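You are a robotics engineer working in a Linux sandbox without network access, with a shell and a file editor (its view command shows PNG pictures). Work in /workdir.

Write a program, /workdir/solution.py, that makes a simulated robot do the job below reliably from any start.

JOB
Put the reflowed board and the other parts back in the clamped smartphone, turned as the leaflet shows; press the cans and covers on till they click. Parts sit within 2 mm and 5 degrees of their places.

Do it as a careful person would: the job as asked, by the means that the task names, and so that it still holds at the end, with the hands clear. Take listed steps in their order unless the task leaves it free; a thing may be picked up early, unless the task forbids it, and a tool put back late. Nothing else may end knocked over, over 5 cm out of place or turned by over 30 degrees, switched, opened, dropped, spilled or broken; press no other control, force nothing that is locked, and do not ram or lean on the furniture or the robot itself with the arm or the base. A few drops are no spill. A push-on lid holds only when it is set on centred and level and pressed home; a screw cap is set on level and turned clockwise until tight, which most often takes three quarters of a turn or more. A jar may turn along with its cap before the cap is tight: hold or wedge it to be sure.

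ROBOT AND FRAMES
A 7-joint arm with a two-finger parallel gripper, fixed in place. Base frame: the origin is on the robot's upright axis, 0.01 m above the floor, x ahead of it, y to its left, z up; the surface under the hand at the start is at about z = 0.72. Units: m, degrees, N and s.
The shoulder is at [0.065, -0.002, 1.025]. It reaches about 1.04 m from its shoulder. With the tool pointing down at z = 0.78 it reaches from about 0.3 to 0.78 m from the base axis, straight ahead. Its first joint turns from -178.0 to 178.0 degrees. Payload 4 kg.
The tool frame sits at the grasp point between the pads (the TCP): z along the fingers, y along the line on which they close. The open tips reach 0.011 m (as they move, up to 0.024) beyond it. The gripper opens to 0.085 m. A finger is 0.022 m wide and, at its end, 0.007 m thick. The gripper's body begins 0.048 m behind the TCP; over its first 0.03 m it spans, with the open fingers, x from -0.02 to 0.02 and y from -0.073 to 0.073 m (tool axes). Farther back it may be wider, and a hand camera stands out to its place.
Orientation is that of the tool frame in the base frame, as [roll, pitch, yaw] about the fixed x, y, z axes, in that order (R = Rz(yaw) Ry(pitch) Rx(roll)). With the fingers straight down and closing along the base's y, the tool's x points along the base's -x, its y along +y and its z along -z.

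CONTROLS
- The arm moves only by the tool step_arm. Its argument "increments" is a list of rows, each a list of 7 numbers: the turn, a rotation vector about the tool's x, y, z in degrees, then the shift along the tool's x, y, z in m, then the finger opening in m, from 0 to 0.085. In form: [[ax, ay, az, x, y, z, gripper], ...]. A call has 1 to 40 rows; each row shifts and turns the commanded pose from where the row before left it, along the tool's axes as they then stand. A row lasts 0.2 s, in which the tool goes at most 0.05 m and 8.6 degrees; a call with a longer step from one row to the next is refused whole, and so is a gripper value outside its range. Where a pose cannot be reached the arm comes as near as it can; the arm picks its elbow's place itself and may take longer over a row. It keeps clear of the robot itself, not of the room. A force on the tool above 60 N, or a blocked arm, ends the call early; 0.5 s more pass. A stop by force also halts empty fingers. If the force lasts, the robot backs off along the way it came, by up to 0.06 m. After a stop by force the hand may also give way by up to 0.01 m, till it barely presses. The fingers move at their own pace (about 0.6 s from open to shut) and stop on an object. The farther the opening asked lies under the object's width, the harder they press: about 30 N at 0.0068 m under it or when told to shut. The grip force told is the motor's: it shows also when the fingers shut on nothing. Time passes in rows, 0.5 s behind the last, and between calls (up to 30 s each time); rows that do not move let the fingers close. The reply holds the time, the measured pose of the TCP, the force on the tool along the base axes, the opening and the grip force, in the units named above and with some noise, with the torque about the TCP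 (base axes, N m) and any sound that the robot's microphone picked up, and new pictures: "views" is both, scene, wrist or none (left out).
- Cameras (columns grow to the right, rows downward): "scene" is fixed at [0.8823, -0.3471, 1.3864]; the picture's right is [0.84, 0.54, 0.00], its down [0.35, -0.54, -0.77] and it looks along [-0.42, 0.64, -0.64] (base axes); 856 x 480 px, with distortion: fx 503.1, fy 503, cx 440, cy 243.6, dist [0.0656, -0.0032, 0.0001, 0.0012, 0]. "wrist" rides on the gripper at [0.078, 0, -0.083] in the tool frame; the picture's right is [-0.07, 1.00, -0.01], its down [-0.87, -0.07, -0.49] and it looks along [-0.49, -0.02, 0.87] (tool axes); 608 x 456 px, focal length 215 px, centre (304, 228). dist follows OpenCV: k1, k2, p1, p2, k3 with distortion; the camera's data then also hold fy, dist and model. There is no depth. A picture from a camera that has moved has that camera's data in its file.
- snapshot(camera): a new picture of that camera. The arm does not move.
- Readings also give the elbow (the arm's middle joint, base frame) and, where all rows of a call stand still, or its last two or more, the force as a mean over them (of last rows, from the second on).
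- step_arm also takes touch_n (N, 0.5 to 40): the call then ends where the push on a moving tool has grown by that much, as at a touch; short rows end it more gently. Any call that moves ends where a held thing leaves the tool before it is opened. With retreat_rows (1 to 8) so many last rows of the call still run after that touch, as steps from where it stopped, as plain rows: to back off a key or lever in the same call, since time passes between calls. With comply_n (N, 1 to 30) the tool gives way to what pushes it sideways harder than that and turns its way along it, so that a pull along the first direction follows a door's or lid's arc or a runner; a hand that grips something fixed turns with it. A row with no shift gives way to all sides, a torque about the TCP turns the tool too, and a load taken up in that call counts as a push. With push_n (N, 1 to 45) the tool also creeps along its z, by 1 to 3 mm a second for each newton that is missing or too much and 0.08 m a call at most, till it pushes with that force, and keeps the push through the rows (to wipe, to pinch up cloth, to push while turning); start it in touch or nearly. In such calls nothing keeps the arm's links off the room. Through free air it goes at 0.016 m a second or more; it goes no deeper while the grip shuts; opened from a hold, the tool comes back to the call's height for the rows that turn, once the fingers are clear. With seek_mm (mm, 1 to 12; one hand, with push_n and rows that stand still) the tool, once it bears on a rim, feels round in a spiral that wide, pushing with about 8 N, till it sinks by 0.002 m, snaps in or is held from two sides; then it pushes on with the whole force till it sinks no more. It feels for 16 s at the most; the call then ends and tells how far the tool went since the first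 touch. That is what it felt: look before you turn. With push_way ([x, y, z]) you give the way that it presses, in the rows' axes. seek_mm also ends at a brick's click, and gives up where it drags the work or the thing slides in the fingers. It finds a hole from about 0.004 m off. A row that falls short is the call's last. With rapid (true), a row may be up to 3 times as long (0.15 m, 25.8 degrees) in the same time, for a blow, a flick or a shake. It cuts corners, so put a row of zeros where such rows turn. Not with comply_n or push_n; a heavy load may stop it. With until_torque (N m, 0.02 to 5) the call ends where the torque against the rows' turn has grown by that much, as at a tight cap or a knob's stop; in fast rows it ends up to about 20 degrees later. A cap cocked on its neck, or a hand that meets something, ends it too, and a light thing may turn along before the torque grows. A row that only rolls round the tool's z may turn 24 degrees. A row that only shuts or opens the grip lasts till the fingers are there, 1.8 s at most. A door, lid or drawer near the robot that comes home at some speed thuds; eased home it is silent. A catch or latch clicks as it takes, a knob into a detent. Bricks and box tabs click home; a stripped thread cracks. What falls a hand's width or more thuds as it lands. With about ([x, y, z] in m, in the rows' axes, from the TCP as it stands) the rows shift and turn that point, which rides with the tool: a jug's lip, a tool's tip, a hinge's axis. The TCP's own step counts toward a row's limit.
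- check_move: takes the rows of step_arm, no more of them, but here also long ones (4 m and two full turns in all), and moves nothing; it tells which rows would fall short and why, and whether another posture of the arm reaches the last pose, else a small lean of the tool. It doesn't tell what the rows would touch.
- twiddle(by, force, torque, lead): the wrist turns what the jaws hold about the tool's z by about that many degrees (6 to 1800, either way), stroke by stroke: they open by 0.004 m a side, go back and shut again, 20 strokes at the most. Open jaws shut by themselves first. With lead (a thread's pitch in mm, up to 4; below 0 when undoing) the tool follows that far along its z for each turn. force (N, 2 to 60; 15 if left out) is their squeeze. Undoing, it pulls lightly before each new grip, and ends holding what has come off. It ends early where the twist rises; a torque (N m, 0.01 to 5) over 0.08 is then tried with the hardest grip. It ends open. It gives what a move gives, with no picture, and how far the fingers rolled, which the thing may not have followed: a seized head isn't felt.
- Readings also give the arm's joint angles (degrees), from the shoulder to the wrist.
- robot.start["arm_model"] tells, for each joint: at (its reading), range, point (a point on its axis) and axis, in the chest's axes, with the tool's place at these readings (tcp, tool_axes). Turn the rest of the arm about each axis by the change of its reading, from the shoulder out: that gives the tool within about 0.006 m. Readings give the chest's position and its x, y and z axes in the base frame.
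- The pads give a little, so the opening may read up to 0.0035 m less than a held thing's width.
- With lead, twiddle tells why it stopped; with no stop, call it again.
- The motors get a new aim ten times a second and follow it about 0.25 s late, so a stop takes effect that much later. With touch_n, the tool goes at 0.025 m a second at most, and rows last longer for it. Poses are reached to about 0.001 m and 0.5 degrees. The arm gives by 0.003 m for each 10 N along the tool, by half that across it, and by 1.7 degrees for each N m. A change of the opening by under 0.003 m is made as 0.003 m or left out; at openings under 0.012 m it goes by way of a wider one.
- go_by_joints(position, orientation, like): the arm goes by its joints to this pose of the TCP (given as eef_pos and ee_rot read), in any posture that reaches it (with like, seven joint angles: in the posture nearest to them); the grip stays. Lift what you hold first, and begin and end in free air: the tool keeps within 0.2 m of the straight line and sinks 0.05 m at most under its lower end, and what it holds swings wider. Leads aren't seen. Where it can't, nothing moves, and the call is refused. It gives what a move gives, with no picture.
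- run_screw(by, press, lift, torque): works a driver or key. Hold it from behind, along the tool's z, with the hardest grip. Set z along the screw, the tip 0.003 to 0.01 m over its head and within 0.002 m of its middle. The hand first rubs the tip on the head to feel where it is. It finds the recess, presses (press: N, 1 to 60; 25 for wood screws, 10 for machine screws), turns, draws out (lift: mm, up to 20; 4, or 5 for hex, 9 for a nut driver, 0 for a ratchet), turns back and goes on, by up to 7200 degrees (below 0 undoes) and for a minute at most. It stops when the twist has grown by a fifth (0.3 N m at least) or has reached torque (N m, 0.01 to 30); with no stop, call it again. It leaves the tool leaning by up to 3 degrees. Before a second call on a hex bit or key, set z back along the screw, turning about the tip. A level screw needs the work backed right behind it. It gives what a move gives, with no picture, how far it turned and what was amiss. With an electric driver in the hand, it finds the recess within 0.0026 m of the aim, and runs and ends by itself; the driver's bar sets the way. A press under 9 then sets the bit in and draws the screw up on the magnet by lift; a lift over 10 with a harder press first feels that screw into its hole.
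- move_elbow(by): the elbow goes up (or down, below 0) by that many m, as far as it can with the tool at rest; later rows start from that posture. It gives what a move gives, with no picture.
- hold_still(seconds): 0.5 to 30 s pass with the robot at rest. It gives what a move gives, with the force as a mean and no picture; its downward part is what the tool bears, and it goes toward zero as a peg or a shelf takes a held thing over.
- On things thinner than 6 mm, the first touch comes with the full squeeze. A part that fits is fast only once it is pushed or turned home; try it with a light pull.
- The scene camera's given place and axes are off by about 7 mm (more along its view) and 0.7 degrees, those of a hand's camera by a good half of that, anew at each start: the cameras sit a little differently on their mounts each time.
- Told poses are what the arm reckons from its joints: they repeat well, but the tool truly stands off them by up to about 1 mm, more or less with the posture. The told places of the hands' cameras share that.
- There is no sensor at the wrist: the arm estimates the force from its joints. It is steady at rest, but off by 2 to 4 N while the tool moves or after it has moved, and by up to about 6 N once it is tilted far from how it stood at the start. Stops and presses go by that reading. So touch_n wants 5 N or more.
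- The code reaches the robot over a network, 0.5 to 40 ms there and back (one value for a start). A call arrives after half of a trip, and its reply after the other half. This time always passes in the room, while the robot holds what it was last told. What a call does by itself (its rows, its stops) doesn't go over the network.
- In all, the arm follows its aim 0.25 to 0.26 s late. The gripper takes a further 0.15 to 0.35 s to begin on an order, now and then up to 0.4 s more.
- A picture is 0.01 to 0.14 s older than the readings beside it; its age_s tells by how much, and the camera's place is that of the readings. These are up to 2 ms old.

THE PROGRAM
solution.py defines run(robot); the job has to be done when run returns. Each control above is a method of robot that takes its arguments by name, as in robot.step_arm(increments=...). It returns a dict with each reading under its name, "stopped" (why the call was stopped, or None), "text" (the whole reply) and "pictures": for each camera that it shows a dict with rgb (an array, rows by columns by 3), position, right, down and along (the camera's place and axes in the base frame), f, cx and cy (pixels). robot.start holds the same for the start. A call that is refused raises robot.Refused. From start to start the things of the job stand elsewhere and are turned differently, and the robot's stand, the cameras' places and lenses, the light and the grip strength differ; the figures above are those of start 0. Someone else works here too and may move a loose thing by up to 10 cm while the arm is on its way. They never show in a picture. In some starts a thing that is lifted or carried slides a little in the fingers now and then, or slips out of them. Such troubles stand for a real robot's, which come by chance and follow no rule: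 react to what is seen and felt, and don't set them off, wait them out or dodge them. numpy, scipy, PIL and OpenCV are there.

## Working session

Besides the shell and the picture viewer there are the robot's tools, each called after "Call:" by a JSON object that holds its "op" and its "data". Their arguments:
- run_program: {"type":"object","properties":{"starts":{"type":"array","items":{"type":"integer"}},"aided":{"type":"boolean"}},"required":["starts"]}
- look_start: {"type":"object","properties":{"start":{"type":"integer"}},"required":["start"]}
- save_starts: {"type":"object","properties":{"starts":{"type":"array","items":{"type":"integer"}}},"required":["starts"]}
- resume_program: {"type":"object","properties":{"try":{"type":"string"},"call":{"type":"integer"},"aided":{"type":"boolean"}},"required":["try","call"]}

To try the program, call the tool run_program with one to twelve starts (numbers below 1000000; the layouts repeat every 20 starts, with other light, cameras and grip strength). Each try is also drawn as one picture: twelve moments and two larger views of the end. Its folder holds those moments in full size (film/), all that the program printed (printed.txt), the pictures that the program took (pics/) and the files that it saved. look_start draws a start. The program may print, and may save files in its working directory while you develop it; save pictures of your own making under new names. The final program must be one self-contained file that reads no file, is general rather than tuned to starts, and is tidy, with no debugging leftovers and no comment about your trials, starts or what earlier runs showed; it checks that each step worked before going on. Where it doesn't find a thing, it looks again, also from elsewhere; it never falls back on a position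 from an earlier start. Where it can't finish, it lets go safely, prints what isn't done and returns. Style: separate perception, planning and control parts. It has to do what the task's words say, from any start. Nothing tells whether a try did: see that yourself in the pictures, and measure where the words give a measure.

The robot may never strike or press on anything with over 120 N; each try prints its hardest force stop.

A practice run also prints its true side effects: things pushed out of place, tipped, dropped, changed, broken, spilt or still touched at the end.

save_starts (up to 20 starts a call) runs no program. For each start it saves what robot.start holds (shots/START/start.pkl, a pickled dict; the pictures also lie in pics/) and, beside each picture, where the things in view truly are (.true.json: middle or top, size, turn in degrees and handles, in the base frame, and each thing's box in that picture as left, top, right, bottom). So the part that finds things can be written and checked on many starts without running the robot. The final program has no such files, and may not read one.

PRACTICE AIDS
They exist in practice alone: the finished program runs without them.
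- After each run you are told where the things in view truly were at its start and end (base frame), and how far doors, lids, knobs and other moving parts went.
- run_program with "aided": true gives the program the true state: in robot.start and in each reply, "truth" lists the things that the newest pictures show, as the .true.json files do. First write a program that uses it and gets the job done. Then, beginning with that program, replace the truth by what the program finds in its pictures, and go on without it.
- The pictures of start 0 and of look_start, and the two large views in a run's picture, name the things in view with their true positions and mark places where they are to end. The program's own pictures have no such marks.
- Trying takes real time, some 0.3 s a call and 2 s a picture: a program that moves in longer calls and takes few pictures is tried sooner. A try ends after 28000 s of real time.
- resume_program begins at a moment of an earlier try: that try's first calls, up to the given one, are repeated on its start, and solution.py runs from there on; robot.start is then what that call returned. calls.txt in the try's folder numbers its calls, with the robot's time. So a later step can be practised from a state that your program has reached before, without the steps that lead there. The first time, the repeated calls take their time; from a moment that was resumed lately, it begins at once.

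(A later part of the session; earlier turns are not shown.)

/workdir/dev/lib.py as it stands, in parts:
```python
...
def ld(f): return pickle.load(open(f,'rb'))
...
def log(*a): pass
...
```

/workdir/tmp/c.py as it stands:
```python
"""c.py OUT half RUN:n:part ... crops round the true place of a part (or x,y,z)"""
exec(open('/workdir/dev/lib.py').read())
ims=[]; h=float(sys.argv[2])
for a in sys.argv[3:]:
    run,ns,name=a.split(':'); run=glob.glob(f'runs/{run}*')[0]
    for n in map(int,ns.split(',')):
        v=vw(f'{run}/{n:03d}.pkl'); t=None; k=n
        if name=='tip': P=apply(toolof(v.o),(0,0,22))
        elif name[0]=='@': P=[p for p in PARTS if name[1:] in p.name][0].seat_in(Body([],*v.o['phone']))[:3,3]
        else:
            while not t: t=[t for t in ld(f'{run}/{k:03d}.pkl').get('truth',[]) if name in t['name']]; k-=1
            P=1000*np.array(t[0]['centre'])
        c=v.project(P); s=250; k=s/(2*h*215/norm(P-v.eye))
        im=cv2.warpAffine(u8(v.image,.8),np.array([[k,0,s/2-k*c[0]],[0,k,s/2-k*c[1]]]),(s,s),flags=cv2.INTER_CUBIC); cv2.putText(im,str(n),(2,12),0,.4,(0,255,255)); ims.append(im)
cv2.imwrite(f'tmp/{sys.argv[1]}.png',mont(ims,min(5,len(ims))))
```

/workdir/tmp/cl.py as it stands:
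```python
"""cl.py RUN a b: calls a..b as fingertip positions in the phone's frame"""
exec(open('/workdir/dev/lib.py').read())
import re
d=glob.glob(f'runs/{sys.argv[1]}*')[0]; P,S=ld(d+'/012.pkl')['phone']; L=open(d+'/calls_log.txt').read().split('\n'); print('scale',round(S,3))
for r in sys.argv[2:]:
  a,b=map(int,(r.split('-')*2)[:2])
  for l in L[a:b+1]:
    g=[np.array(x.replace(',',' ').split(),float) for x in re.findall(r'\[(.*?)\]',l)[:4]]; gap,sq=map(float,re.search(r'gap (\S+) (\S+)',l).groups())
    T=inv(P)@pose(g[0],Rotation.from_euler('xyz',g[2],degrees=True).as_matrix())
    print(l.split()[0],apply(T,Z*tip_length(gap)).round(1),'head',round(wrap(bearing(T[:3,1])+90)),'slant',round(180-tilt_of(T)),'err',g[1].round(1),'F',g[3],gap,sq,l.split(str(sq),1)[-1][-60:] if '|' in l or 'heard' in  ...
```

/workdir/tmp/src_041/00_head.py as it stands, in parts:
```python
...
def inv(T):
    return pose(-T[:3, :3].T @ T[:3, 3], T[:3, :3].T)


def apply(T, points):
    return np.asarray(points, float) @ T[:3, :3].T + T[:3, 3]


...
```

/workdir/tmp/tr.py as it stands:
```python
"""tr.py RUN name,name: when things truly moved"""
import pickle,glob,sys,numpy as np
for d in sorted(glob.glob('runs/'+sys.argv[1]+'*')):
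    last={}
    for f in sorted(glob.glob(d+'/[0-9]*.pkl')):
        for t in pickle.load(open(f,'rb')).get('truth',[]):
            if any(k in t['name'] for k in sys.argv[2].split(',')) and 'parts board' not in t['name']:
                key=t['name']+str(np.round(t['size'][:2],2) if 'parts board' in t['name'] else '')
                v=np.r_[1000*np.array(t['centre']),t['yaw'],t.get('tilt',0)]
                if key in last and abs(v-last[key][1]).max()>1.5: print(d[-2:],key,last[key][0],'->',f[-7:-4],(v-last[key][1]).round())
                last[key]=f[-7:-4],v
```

```bash
cd /workdir && export OMP_NUM_THREADS=1; python dev/lg.py 041_start102 -p selfie | grep -vE "earlier|mat |None None" | cut -c1-170 | head -24; grep survey runs/041*/log.txt | grep -v '\[\]'; python dev/lg.py 041_start103 -p tray | cut -c1-170 | head -30; python dev/lg.py 041_start108 -p speaker | grep -vE "earlier|mat " | cut -c1-170 | head -22; python tmp/tr.py 041_start104 jack; python tmp/tr.py 041_start116 wide
```

```text
## 041_start102 18 attempts
334/56 ===== selfie camera 37.523
336/57 recognise selfie camera [0.33 0.56 32 0.55 0.54 0.26] [1.3 -0.4 0.2 -2.3 0.1 0]
360/69 search [0.43 0.59 112 0.66 0.65 0.44] [0.9 -0.1 0.7 0.6 1.5 0]
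364/71 search [0.28 0.5 78 0.63 0.62 0.26] [1.5 -1.8 3.8 20.3 89.8 0]
368/73 search [0.3 0.65 107 0.56 0.55 0.42] [0.4 -0.5 -0.3 1 1.6 0]
416/97 search [0.12 0.55 100 0.65 0.31 0.28] [204.7 -287.4 16 20.9 3.9 0]
480/129 pinch 0 68.602 to 68. 53.772 tilt 90. 22. depth 7.236
493/129 gripped [-0.16 0.05 0.43 0.2 0.1 -0.12] -0.0364 30.6
505/129 touched 2.27 [-3 -1.7 3.9]
506/129 release [-0.11 -0.05 2.37] 31.2
507/129 opened 5.9 0.1 [-2.3 -0.9 0.4]
513/129 ===== selfie camera 63.261
517/131 search [0.49 0.7 112 0.8 0.79 0.34] [0.5 -0.6 -2.3 0.2 2 0]
517/131 grasp [-0 3.5 24.47] 90 lean 1.21e-06 depth 3.211 cost 7.964
521/133 measure 0.617 120 [0.7 -0.4 0.2 -0.9 0 0] level -16.004
528/133 touched -0.408 [-2.4 2.1 1.9]
532/133 gripped [0.32 0.16 0.21 -0.1 -0 0.04] -0.0364 32.7
536/134 held 0.571 28 [-0.07 0 -0.45] [-0 0.09 0]
543/134 release [-0.4 -0.18 -0.11] 33.4
544/134 opened 2.9 0.1 [-1.5 1.2 1]
551/136 inspect 0.417 24 0.804 [-0.36 -0.19 -0 -0 -0 0.11] true [-0.8 0.4 -0.8 -1.2 0]
559/136 felt -0.559
## 041_start103 18 attempts
749/114 ===== card tray 54.812
751/115 recognise card tray [0.66 0.93 148 0.83 0.81 0.72] [0.8 -0.4 2.5 0.5 0 0]
751/115 grasp [21.14 -0 18.82] 180 lean 0 depth 7.369 cost 14.678
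755/117 measure 0.733 296 [0.8 -0.3 1.5 0.3 0.2 0] level -15.099
765/117 gripped [0.08 0.39 0.27 -0.1 0.1 -0.14] 0.466 18.3
769/118 held 0.855 131 [1.01 0.18 0.49] [0 -1.43 0.39]
776/118 feed 0 0.4 [25.91 -0.07 0.75 -0.07 -1.89 0.1] [2.86 0.17 1.3]
782/118 feed 0 -0.7 [26 0.13 -0.25 -0.07 -1.89 0.1] [2 0.88 1.1]
788/118 feed 0 1.5 [25.91 -0.07 1.65 -0.07 -1.89 0.1] [2.36 0.92 0.6]
794/118 feed 1 0.4 [25.96 0.49 0.55 -0.07 -1.89 0.1] [3.02 1.22 1.2]
800/118 feed -1 0.4 [25.68 -1.04 0.75 -0.07 -1.89 0.1] [4.38 1.31 1.6]
810/118 feed 0 2.6 [18.1 0 2.26 -0.07 -1.89 -0.1] [4.31 1.38 0.5]
816/118 feed 0 -1.8 [25.81 -0.27 -2.05 -0.07 -1.89 0.1] [2.33 0.64 0.1]
817/118 TROUBLE it does not go into its slot
824/118 release [0.02 0.03 0.76] 18.1
825/118 opened 2.9 0.1 [-0.1 1.7 1.7]
828/118 ===== card tray 55.494
832/120 search [0.69 0.69 294 0.86 0.85 0.69] [1.1 -0.4 1.4 -0.2 3.3 0]
832/120 grasp [21.14 0 18.82] 180 lean 0 depth 7.369 cost 14.681
836/122 measure 0.709 296 [0.7 -0.3 0.9 -0 0.1 0] level -15.691
846/122 gripped [0.2 0.44 0.34 -0.1 0.1 -0.24] 0.466 17.4
850/123 held 0.822 129 [0.64 -0 -0.99] [-0.06 -0.15 -1.48]
857/123 feed 0 0.4 [26.26 -0.31 0.12 0.08 -0.31 0.2] [3.5 0.18 1.1]
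863/123 feed 0 -0.7 [26.19 0.05 -0.24 0.08 -0.21 0.2] [2.73 0.32 2.1]
876/123 feed 0 1.5 [5.86 0.13 1.22 0.09 -0.11 0.3] [-0.7 0.06 1.4]
889/123 pushed -1 [14.19 1.42 1.39]
## 041_start108 20 attempts
552/86 ===== loudspeaker 44.757
554/87 recognise loudspeaker [0.76 1 148 0.98 0.97 0.86] [0 0.5 1.9 0.6 0.5 0]
554/87 grasp [0 -0 23.06] 0 lean 0 depth 5.176 cost 3.756
558/89 measure 0.972 289 [-0.3 0.5 0.9 0.4 0.1 0] level -16.145
567/89 gripped [-0.15 0.18 -0.56 -0.2 -0 0.15] -0.0397 18.4
570/89   ! stopped: the held thing left the tool; the commanded pose is now the measured one
571/89 TROUBLE it slipped out of the fingers
572/89 opened 2.9 0.1 [2.9 1.2 -0.8]
574/89 ===== loudspeaker 45.194
578/91 search [0.55 0.65 196 0.98 0.97 0.52] [-14.2 -84.8 -39.2 -75.1 178.5 0]
582/93 search [0.51 0.74 196 1 0.99 0.57] [-14.3 -84.7 -38.5 -82.8 174.5 0]
603/103 search [0.51 0.96 147 1 0.99 0.73] [-14.1 -84.3 -39.6 6.9 178.4 0]
607/105 search [0.5 0.72 165 1 0.99 0.55] [-14.4 -84.6 -39.7 130 179 0]
611/107 search [0.2 0.53 230 0.5 0.49 0.26] [-48.1 -256.2 -37.5 -20.6 103.6 0]
615/109 search None None
639/117 drag 0 [-7.14 23.96 0 0 0 0]
642/117 ===== loudspeaker 139.773
646/119 search [0.65 0.85 145 0.99 0.98 0.69] [0.7 -0.5 4.6 114.5 178.6 180]
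663/127 pinch 63. -80.403 to 19. -56.419 tilt 180. 98. depth 4.176
678/127 touched -0.412 [-1.6 -2 3.9]
682/127 gripped [-0.33 -0.08 -0.18 0.03 0.3 -0.02] -0.0397 17.9
04 audio jack 047 -> 051 [  -5.   -6.   -7. -183.  180.]
04 audio jack 087 -> 088 [170. -26.   9.  66. -90.]
04 audio jack 097 -> 098 [  0.  -2.  -2. -13. -90.]
04 audio jack 101 -> 102 [  49. -149.   30.   35.    1.]
04 audio jack 102 -> 103 [  0.   1. -17.   1.  -1.]
16 wide camera 019 -> 020 [ 0.  1. -6.  4. 90.]
16 wide camera 049 -> 050 [ 76.  -7.   6. -53. -90.]
16 wide camera 053 -> 054 [ 93. -73.  30. -33.   0.]
16 wide camera 054 -> 055 [  0.   0. -16.   1.   0.]
```

```bash
cd /workdir; export OMP_NUM_THREADS=1; python tmp/tr.py 041_start102 selfie; python tmp/mt.py 041 | cut -c1-300; grep -E "^[0-9]+/(17|19|20) " runs/041_start116/log.txt | cut -c1-150;  grep -E "^[0-9]+/(4[5-9]|5[0-1]) " runs/041_start104/log.txt | grep -E "===|grip|grasp|touch" | cut -c1-150; cat tmp/mt.py
```

```text
02 selfie camera 125 -> 130 [146. -33.   0. -14.   0.]
02 selfie camera 133 -> 134 [ 146. -148.   32.  -55.    2.]
02 selfie camera 134 -> 135 [  1.   1. -18.  -1.  -2.]
041_start100 
041_start101 117-119 [2. 0.] ['back cove']
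041_start102 
041_start103 109-110 [0. 3.] ['board cov']
041_start104 18-22 [ 1. -2.] ['reflowed ']
041_start105 
041_start106 114-116 [1. 1.] ['board cov']
041_start108 18-20 [ 0. -2.] ['reflowed ']
041_start109 46-60 [-1.  2.] ['small shi']
041_start113 18-21 [ 1. -3.] ['reflowed ']
041_start115 119-121 [-1. -1.] ['back cove']
041_start116 19-20 [ 2. -2.] ['reflowed ']
48/17 recognise reflowed main board [0.62 0.98 451 0.68 0.64 0.74] [0.8 -1 0.3 -0.6 0.2 0]
48/17 grasp [0 15.98 18.28] 90 lean 0 depth 5.984 cost 7.84
52/19 measure 0.934 861 [0.9 -0.8 0.4 -0.6 0.5 0] level -15.276
62/19 gripped [-0.13 -0.09 -0.1 -0.1 -0.1 -0.05] 0.197 18.3
66/20 held 0.868 410 [-0.26 0.36 -0.29] [0.63 0.03 -1.65]
66/20   phone 0.961 180 [-0.25 0.33 0 0 0 -0.03]
73/20 release [-0.45 -0.14 0.33] 18.2
74/20 opened 2.9 0.2 [-0.7 -1.4 2.7]
237/45 grasp [0 -7 23.25] 90 lean 0 depth 4.998 cost 4.671
250/47 gripped [-0.02 -0.06 -0.26 -0.2 -0.1 0.1] 0.197 31.3
279/50 ===== main camera 36.616
281/51 grasp [-0 7 23.15] 90 lean 1.21e-06 depth 5.928 cost 4.588
"""mt.py RUNGLOB: mat moves >=1.4mm, with the part being handled"""
import pickle,glob,sys,re,numpy as np
for d in sorted(glob.glob('runs/'+sys.argv[1]+'*')):
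    starts=[(int(m[0]),m[1][:9]) for m in re.findall(r'\d+/(\d+) ===== (.*)',open(d+'/log.txt').read())]; mats=[]; out=[]
    for f in sorted(glob.glob(d+'/[0-9]*.pkl')):
        n=int(f[-7:-4])
        for t in pickle.load(open(f,'rb')).get('truth') or []:
            if t['name']!='blue parts board': continue
            p=1000*np.array(t['centre'][:2]); m=[m for m in mats if np.hypot(*(m[0]-p))<100]
            if not m: mats.append([p,n]); continue
            if np.hypot(*(m[0][0]-p))>1.2: out.append(f"{m[0][1]}-{n} {(p-m[0][0]).round()} {[s[1] for s in starts if s[0]<n][-1:]}")
            m[0][:]=p,n
    print(d[5:],'; '.join(out[:8]))
```

```bash
cd /workdir && export OMP_NUM_THREADS=1; python tmp/cl.py 041_start116 54-64 | cut -c1-120; python tmp/cl.py 041_start104 243-253 | cut -c1-120; python tmp/c.py k117 55 "041_start116:17,18,19:main board" "041_start104:17:main board" "041_start113:17:main board" "041_start104:14,45,47,51:jack" "041_start102:57:selfie"; cat > tmp/h4.py <<'EOF'
exec(open('/workdir/dev/lib.py').read())
for run,name,a,b in (('041_start104','audio jack',9,52),('041_start116','wide camera',9,22),('041_start104','macro camera',44,48)):
    last=None
    for n in range(a,b):
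        o=ld(f'runs/{run}/{n:03d}.pkl')
        for t in o.get('truth') or []:
            if t['name']==name:
                s=(t['centre'],t['yaw'],t.get('tilt'))
                if s!=last: print(name,n,s,apply(inv(o['phone'][0]),1000*np.array(t['centre'])).round())
                last=s
EOF
python tmp/h4.py
```

```text
scale 0.993
54 [-138.5   48.7   10.5] head 70 slant 0 err [-0.2 -0.2  0.3] F [ 0.6 -1.4  0.7] 54.0 0.0 
55 [-138.4   49.   -10.9] head 70 slant 0 err [ 0.1 -0.1 -0.6] F [ 0.4 -1.7  1.2] 54.0 0.1 
56 [-138.5   48.7  -12.5] head 70 slant 0 err [-0.2 -0.2  0.1] F [ 0.3 -1.3  1.4] 54.0 0.1 
57 [-138.3   48.8  -14.9] head 70 slant 0 err [ 0.  -0.3  0.1] F [ 0.9 -1.7  1.6] 54.0 0.1 
58 [-138.2   48.6  -17. ] head 70 slant 0 err [-0.1 -0.5  0.3] F [ 0.1 -0.9  2.5] 54.0 0.0 
59 [-138.2   48.6  -17.9] head 70 slant 0 err [-0.1 -0.5  0.3] F [ 0.2 -0.9  2.6] 49.1 0.0 
60 [-139.3   48.8  -18.3] head 70 slant 0 err [-0.7  0.4  0.6] F [0.3 1.3 3.9] 45.5 0.9 
61 [-138.4   48.7  -19.4] head 70 slant 0 err [-0.2 -0.2 -0.1] F [ 1.1 -0.7  2.6] 42.8 0.0 
62 [-138.6   48.8  -19.3] head 70 slant 0 err [-0.2  0.   0.1] F [ 1.2 -0.4  2.7] 41.9 18.3 
63 [-138.6   49.   -13.3] head 70 slant 0 err [-0.1  0.2  0.1] F [ 0.1 -0.5  0.4] 41.9 18.7 
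64 [-138.2   49.3   16.1] head 70 slant 0 err [0.3 0.1 0.6] F [ 0.5 -1.1  0.8] 41.9 18.4 
scale 0.93
243 [-245.   -30.9   10.2] head 147 slant 0 err [0.  0.1 0.3] F [-1.4  0.6  1.7] 19.7 0.1 
244 [-245.5  -31.1   -9.8] head 147 slant 0 err [-0.4  0.3 -0.1] F [-0.5  0.1  2.7] 19.7 0.0 
245 [-245.3  -31.3  -13. ] head 147 slant 0 err [-0.4  0.1 -0.3] F [-1.7  0.4  3.3] 19.7 0.0 
246 [-245.3  -31.4  -15.7] head 147 slant 0 err [-0.4 -0.  -0. ] F [-1.1 -0.7  3.3] 19.7 0.1 
247 [-245.3  -31.5  -15.8] head 147 slant 0 err [-0.4 -0.1 -0. ] F [-1.  -0.8  3.4] 16.5 0.0 
248 [-245.3  -31.5  -15.9] head 147 slant 0 err [-0.4 -0.1 -0. ] F [-1.1 -0.7  3.3] 12.5 0.0 
249 [-245.2  -31.3  -15.9] head 147 slant 0 err [-0.4 -0.   0.1] F [-0.5 -0.3  3.5] 9.3 0.2 
250 [-245.   -31.1  -15.7] head 147 slant 0 err [-0.  -0.   0.3] F [-0.4  0.1  4. ] 8.1 31.3 
251 [-245.2  -31.4   -9.6] head 147 slant 0 err [-0.4 -0.1  0.4] F [-2.3 -1.7  2.2] 8.1 30.7 
252 [-245.1  -31.    15. ] head 147 slant 0 err [-0.   0.1  0.1] F [-1.   0.8  3.8] 8.1 31.1 
253 [-20.6  21.9  15.1] head 90 slant 0 err [ 198.  -118.4    0.2] F [-0.3  0.9  2.6] 8.1 30.4 
audio jack 9 ([0.176, 0.447, 0.751], 50.0, 0) [-305.  -74.  -14.]
audio jack 23 ([0.177, 0.447, 0.751], 50.0, 0) [-305.  -73.  -14.]
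audio jack 51 ([0.172, 0.441, 0.744], -133.0, 180) [-304.  -81.  -21.]
wide camera 9 ([0.397, 0.446, 0.75], 129.0, 0) [-200.  -14.  -12.]
wide camera 20 ([0.397, 0.447, 0.744], 133.0, 90) [-200.  -14.  -18.]
macro camera 44 ([0.248, 0.442, 0.752], 102.0, 0) [-251.  -27.  -13.]
```

View /workdir/tmp/k117.png

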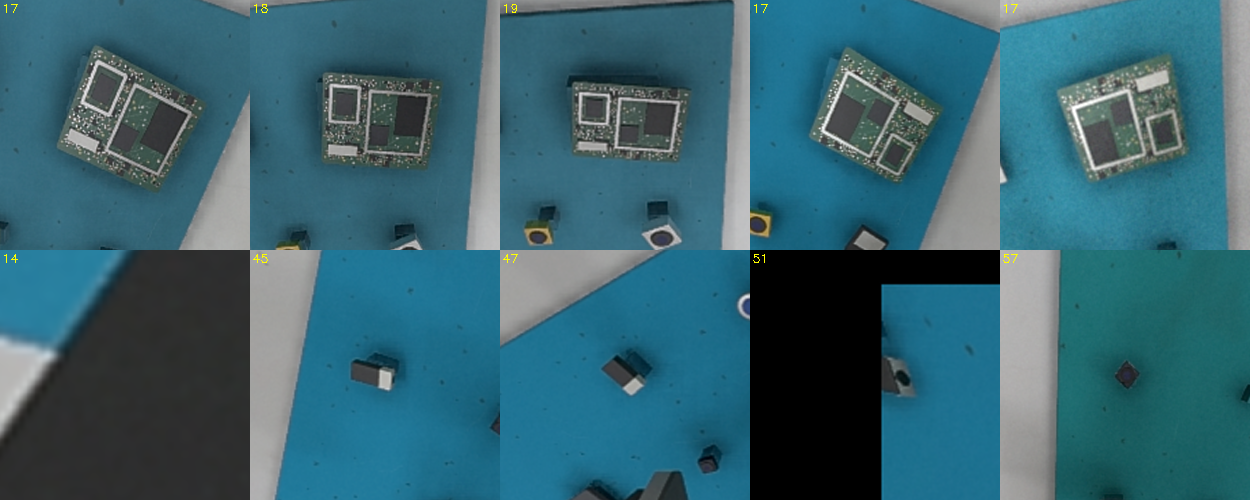

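```bash
cd /workdir && export OMP_NUM_THREADS=1; cat > tmp/h5.py <<'EOF'
exec(open('/workdir/dev/lib.py').read())
import re
Q=collections.defaultdict(list); ims=[]
for d in sorted(glob.glob('runs/03[3-9]*')+glob.glob('runs/041*')):
    cur=None; feeds=[]; held=None
    for l in open(d+'/log.txt'):
        m=re.match(r'\d+/(\d+) recognise (.*?) (\[.*?\]|None)',l)
        if m:
            q=0 if m[3]=='None' else float(m[3][1:-1].split()[-1]); Q[m[2]].append((q,d[5:].replace('_start','/'),m[1]))
        if '=====' in l: cur=l
        if cur and 'tray' in cur:
            if ' held ' in l: feeds.append('H'+re.sub(r'.*?\[','[',l.strip(),count=1).replace('] [',' ')[1:-1].replace(' ',','))
            if ' feed ' in l: w=l.replace('[','').split(); feeds.append(f'{w[3]}:{float(w[4]):.0f}')
    if len(feeds)>2: print(d[5:],*feeds)
for k,v in Q.items():
    v.sort()
    if v[0][0]<.5: print(k,len(v),[x for x in v[:5]],'med',v[len(v)//2][0])
print(sum(1 for _ in Q['card tray']))
EOF
python tmp/h5.py | cut -c1-260; python tmp/c.py k118 12 "041_start102:57,59,69,71,131:selfie"
```

```text
Traceback (most recent call last):
  File "/workdir/tmp/h5.py", line 13, in <module>
    if ' feed ' in l: w=l.replace('[','').split(); feeds.append(f'{w[3]}:{float(w[4]):.0f}')
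                                                                          ~~~~~^^^^^^
ValueError: could not convert string to float: 'False'
```

View /workdir/tmp/k118.png

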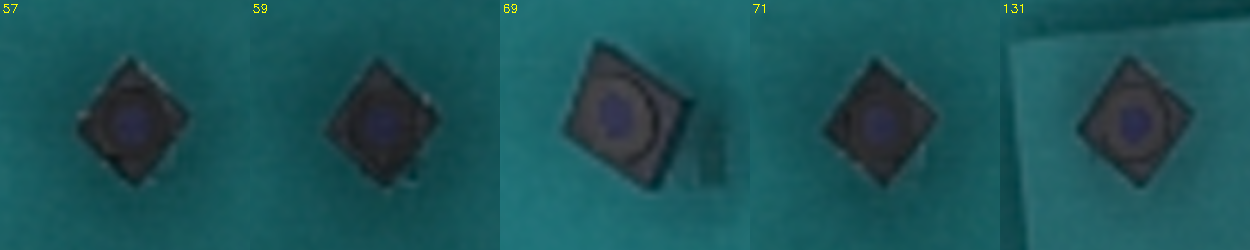

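```bash
cd /workdir && export OMP_NUM_THREADS=1; sed -i "s/w=l.replace('\[','').split()/w=l.replace('[','').replace('False','').replace('True','').split()/" tmp/h5.py; python tmp/h5.py | cut -c1-260; cat src/20_view.py | sed -n 5,75p
```

```text
033_start69 H180/155,,,!,stopped,in,row,1:,the,held,thing,left,the,tool;,the,commanded,pose,is,now,the,measured,on H211/157,,,!,stopped,in,row,1:,the,held,thing,left,the,tool;,the,commanded,pose,is,now,the,measured,on H276/161,,,!,stopped,in,row,1:,the,held,th
034_start83 H0.62,-0.34,-0.28,-0.09,-0.28,-0.4 0.7:27 -0.3:22
035_start87 H0.09,-0.05,0.06,-0.06,-0.63,0.46 0.7:27 -0.3:21
035_start96 H0.67,-0.2,-1.04,-0.04,-0.15,-0.71 0.7:22 -0.3:22 1.7:22 0.7:22 H0.21,-0.18,0.27,-0.01,-0.73,0.25 0.7:26 -0.3:20
035_start99 H0.21,-0.29,0.28,-0.08,-0.44,0.69 0.7:27 -0.3:22
036_start96 H-0.53,-0.21,1.35,0.07,1.64,0.68 0.4:26 -0.7:6
038_start76 H-0.2,0.08,-1.02,-0.04,0.3,-0.32 0.4:25 -0.7:25 1.5:6
038_start79 H0.31,-0.1,0.37,0.1,-0.73,0.61 0.4:14 H0.31,-0.28,0.05,0.1,-0.67,1.54 0.4:30 -0.7:29 1.5:26 0.4:26 0.4:12
038_start85 H0.04,0.33,-0.47,-0.04,-0.32,-1.83 0.4:16 -0.7:23 1.5:14 H0.52,0.05,-0.37,0.34,-0.37,-0.42 H440/497,,,!,stopped:,the,held,thing,left,the,tool;,the,commanded,pose,is,now,the,measured,on 0.4:5 H-0.1,0.22,0.15,0.59,0.5,-1.5 0.4:21 H069/730,,,!,stopped
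039_start62 H342/413,,,!,stopped,in,row,1:,the,held,thing,left,the,tool;,the,commanded,pose,is,now,the,measured,on H392/423,,,!,stopped,in,row,1:,the,held,thing,left,the,tool;,the,commanded,pose,is,now,the,measured,on H639/473,,,!,stopped,in,row,1:,the,held,th
041_start101 H0.16,-0.45,-1.56,-0.08,-0.01,2.63 0.4:26 -0.7:26 1.5:6
041_start103 H1.01,0.18,0.49,0,-1.43,0.39 0.4:26 -0.7:26 1.5:26 0.4:26 0.4:26 2.6:18 -1.8:26 H0.64,-0,-0.99,-0.06,-0.15,-1.48 0.4:26 -0.7:26 1.5:6
wide camera 39 [(0, '039/79', '133'), (0, '041/116', '39'), (0.52, '035/86', '39'), (0.55, '039/70', '147'), (0.56, '038/70', '61')] med 0.61
macro camera 39 [(0, '039/79', '231'), (0.43, '035/86', '45'), (0.46, '034/78', '45'), (0.48, '041/102', '45'), (0.49, '041/106', '45')] med 0.57
main camera 39 [(0, '039/79', '241'), (0.31, '038/85', '110'), (0.62, '035/84', '51'), (0.63, '035/87', '51'), (0.64, '034/90', '51')] med 0.75
selfie camera 39 [(0, '038/85', '141'), (0, '039/79', '251'), (0.26, '041/102', '57'), (0.28, '033/68', '106'), (0.29, '035/81', '57')] med 0.45
port board 39 [(0.33, '041/116', '83'), (0.48, '035/95', '69'), (0.48, '041/105', '71'), (0.5, '038/76', '84'), (0.5, '041/108', '69')] med 0.61
audio jack 39 [(0, '035/84', '81'), (0, '041/104', '77'), (0.59, '035/81', '77'), (0.62, '041/101', '75'), (0.62, '041/103', '75')] med 0.76
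42
def white_balance(picture):
    """Gains that bring the palest large surface, the bench, to a standard grey."""
    colours = picture["rgb"][::4, ::4].reshape(-1, 3).astype(np.float32)
    paleness = colours.min(1)
    return 180 / np.maximum(np.median(colours[paleness >= np.percentile(paleness, 75)], axis=0), 10)


def tones(colours):
    """Log brightness, and hue and saturation as one complex number."""
    red, green, blue = np.moveaxis(np.log(np.maximum(colours, 0) + 20), -1, 0)
    return (red + green + blue) / 3, (red - green) / 2 ** 0.5 + 1j * (red + green - 2 * blue) / 6 ** 0.5


def likeness(seen, expected):
    """How well tones suit the expected colours, from 0 to 1."""
    brightness, colour = tones(expected.astype(np.float32))
    miss = (seen[1] - colour) * np.exp(-1j * np.angle(colour))
    return np.exp(-0.5 * (((seen[0] - brightness) / 0.45) ** 2 + (miss.real / (0.15 + 0.3 * abs(colour))) ** 2
                          + (miss.imag / (0.15 + 0.1 * abs(colour))) ** 2))


class View:
    """A picture with the place of its camera; mount is the camera's true pose in its told one."""

    def __init__(self, picture, mount=np.eye(4), blockers=(), gain=1.0):
        axes = np.array([picture["right"], picture["down"], picture["along"]]).T
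        self.told = pose(1000 * np.array(picture["position"]), Rotation.from_matrix(axes).as_matrix())
        self.pose = self.told @ mount
        self.focal = np.array([picture["f"], picture.get("fy", picture["f"])])
        self.middle = np.array([picture["cx"], picture["cy"]]) - 0.5
        self.image = (gain * picture["rgb"]).astype(np.float32)
        if "dist" in picture:
            matrix = np.vstack([np.column_stack([np.diag(self.focal), self.middle]), Z])
            self.image = cv2.undistort(self.image, matrix, np.array(picture["dist"]))
        self.blockers = list(blockers)

    @property
    def eye(self):
        return self.pose[:3, 3]

    def project(self, points, camera=None):
        local = apply(inv(self.pose if camera is None else camera), points)
        return self.middle + self.focal * local[..., :2] / np.maximum(local[..., 2:], 1.0)

    def rays(self, pixels):
        return unit(np.insert((pixels - self.middle) / self.focal, 2, 1.0, -1)) @ self.pose[:3, :3].T

    def shows(self, pixels, margin=4):
        return np.all((pixels > margin) & (pixels < np.array(self.image.shape[1::-1]) - margin), axis=-1)

    def sample(self, pixels):
        """Colours at a two-dimensional array of pixel places."""
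        return cv2.remap(self.image, pixels.astype(np.float32), None, cv2.INTER_CUBIC, borderMode=cv2.BORDER_REPLICATE)

    def clear(self):
        """For every fourth row and column, whether the blockers leave it free."""
        grid = 4.0 * np.dstack(np.meshgrid(*map(range, self.image[::4, ::4].shape[1::-1])))
        depths = [body.cast(self.eye, self.rays(grid.reshape(-1, 2)))[0].reshape(grid.shape[:2]) for body in self.blockers]
        return np.isinf([np.full(grid.shape[:2], np.inf), *depths]).all(0).astype(np.uint8)
```

```bash
cd /workdir && ls && wc src/*.py && cat final.sh exp.sh
```

```text
__pycache__
calls_log.txt
dev
exp.sh
final.sh
pics
runs
shots
solution.py
src
start0
tmp
    99    292   2489 src/00_head.py
   124    707   6119 src/10_shapes.py
   183   1211   8994 src/15_parts.py
    66    335   3300 src/20_view.py
   121    760   6570 src/22_search.py
   124    835   7038 src/25_edges.py
   140    964   8167 src/28_identify.py
   239   1337  11417 src/40_arm.py
   307   2175  18627 src/50_survey.py
   257   2236  16197 src/60_grasp.py
   347   1920  17478 src/70_job.py
  2007  12772 106396 total
#!/bin/bash
cd /workdir; cat src/*.py | grep -v '#DBG$' | sed -e :a -e '/^\n*$/{$d;N;ba' -e '}' > solution.py; python -m py_compile solution.py
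#!/bin/bash
cd /workdir; cat src/0*.py dev/dbg.py src/[1-9]*.py "$@" > solution.py; python -m py_compile solution.py
```

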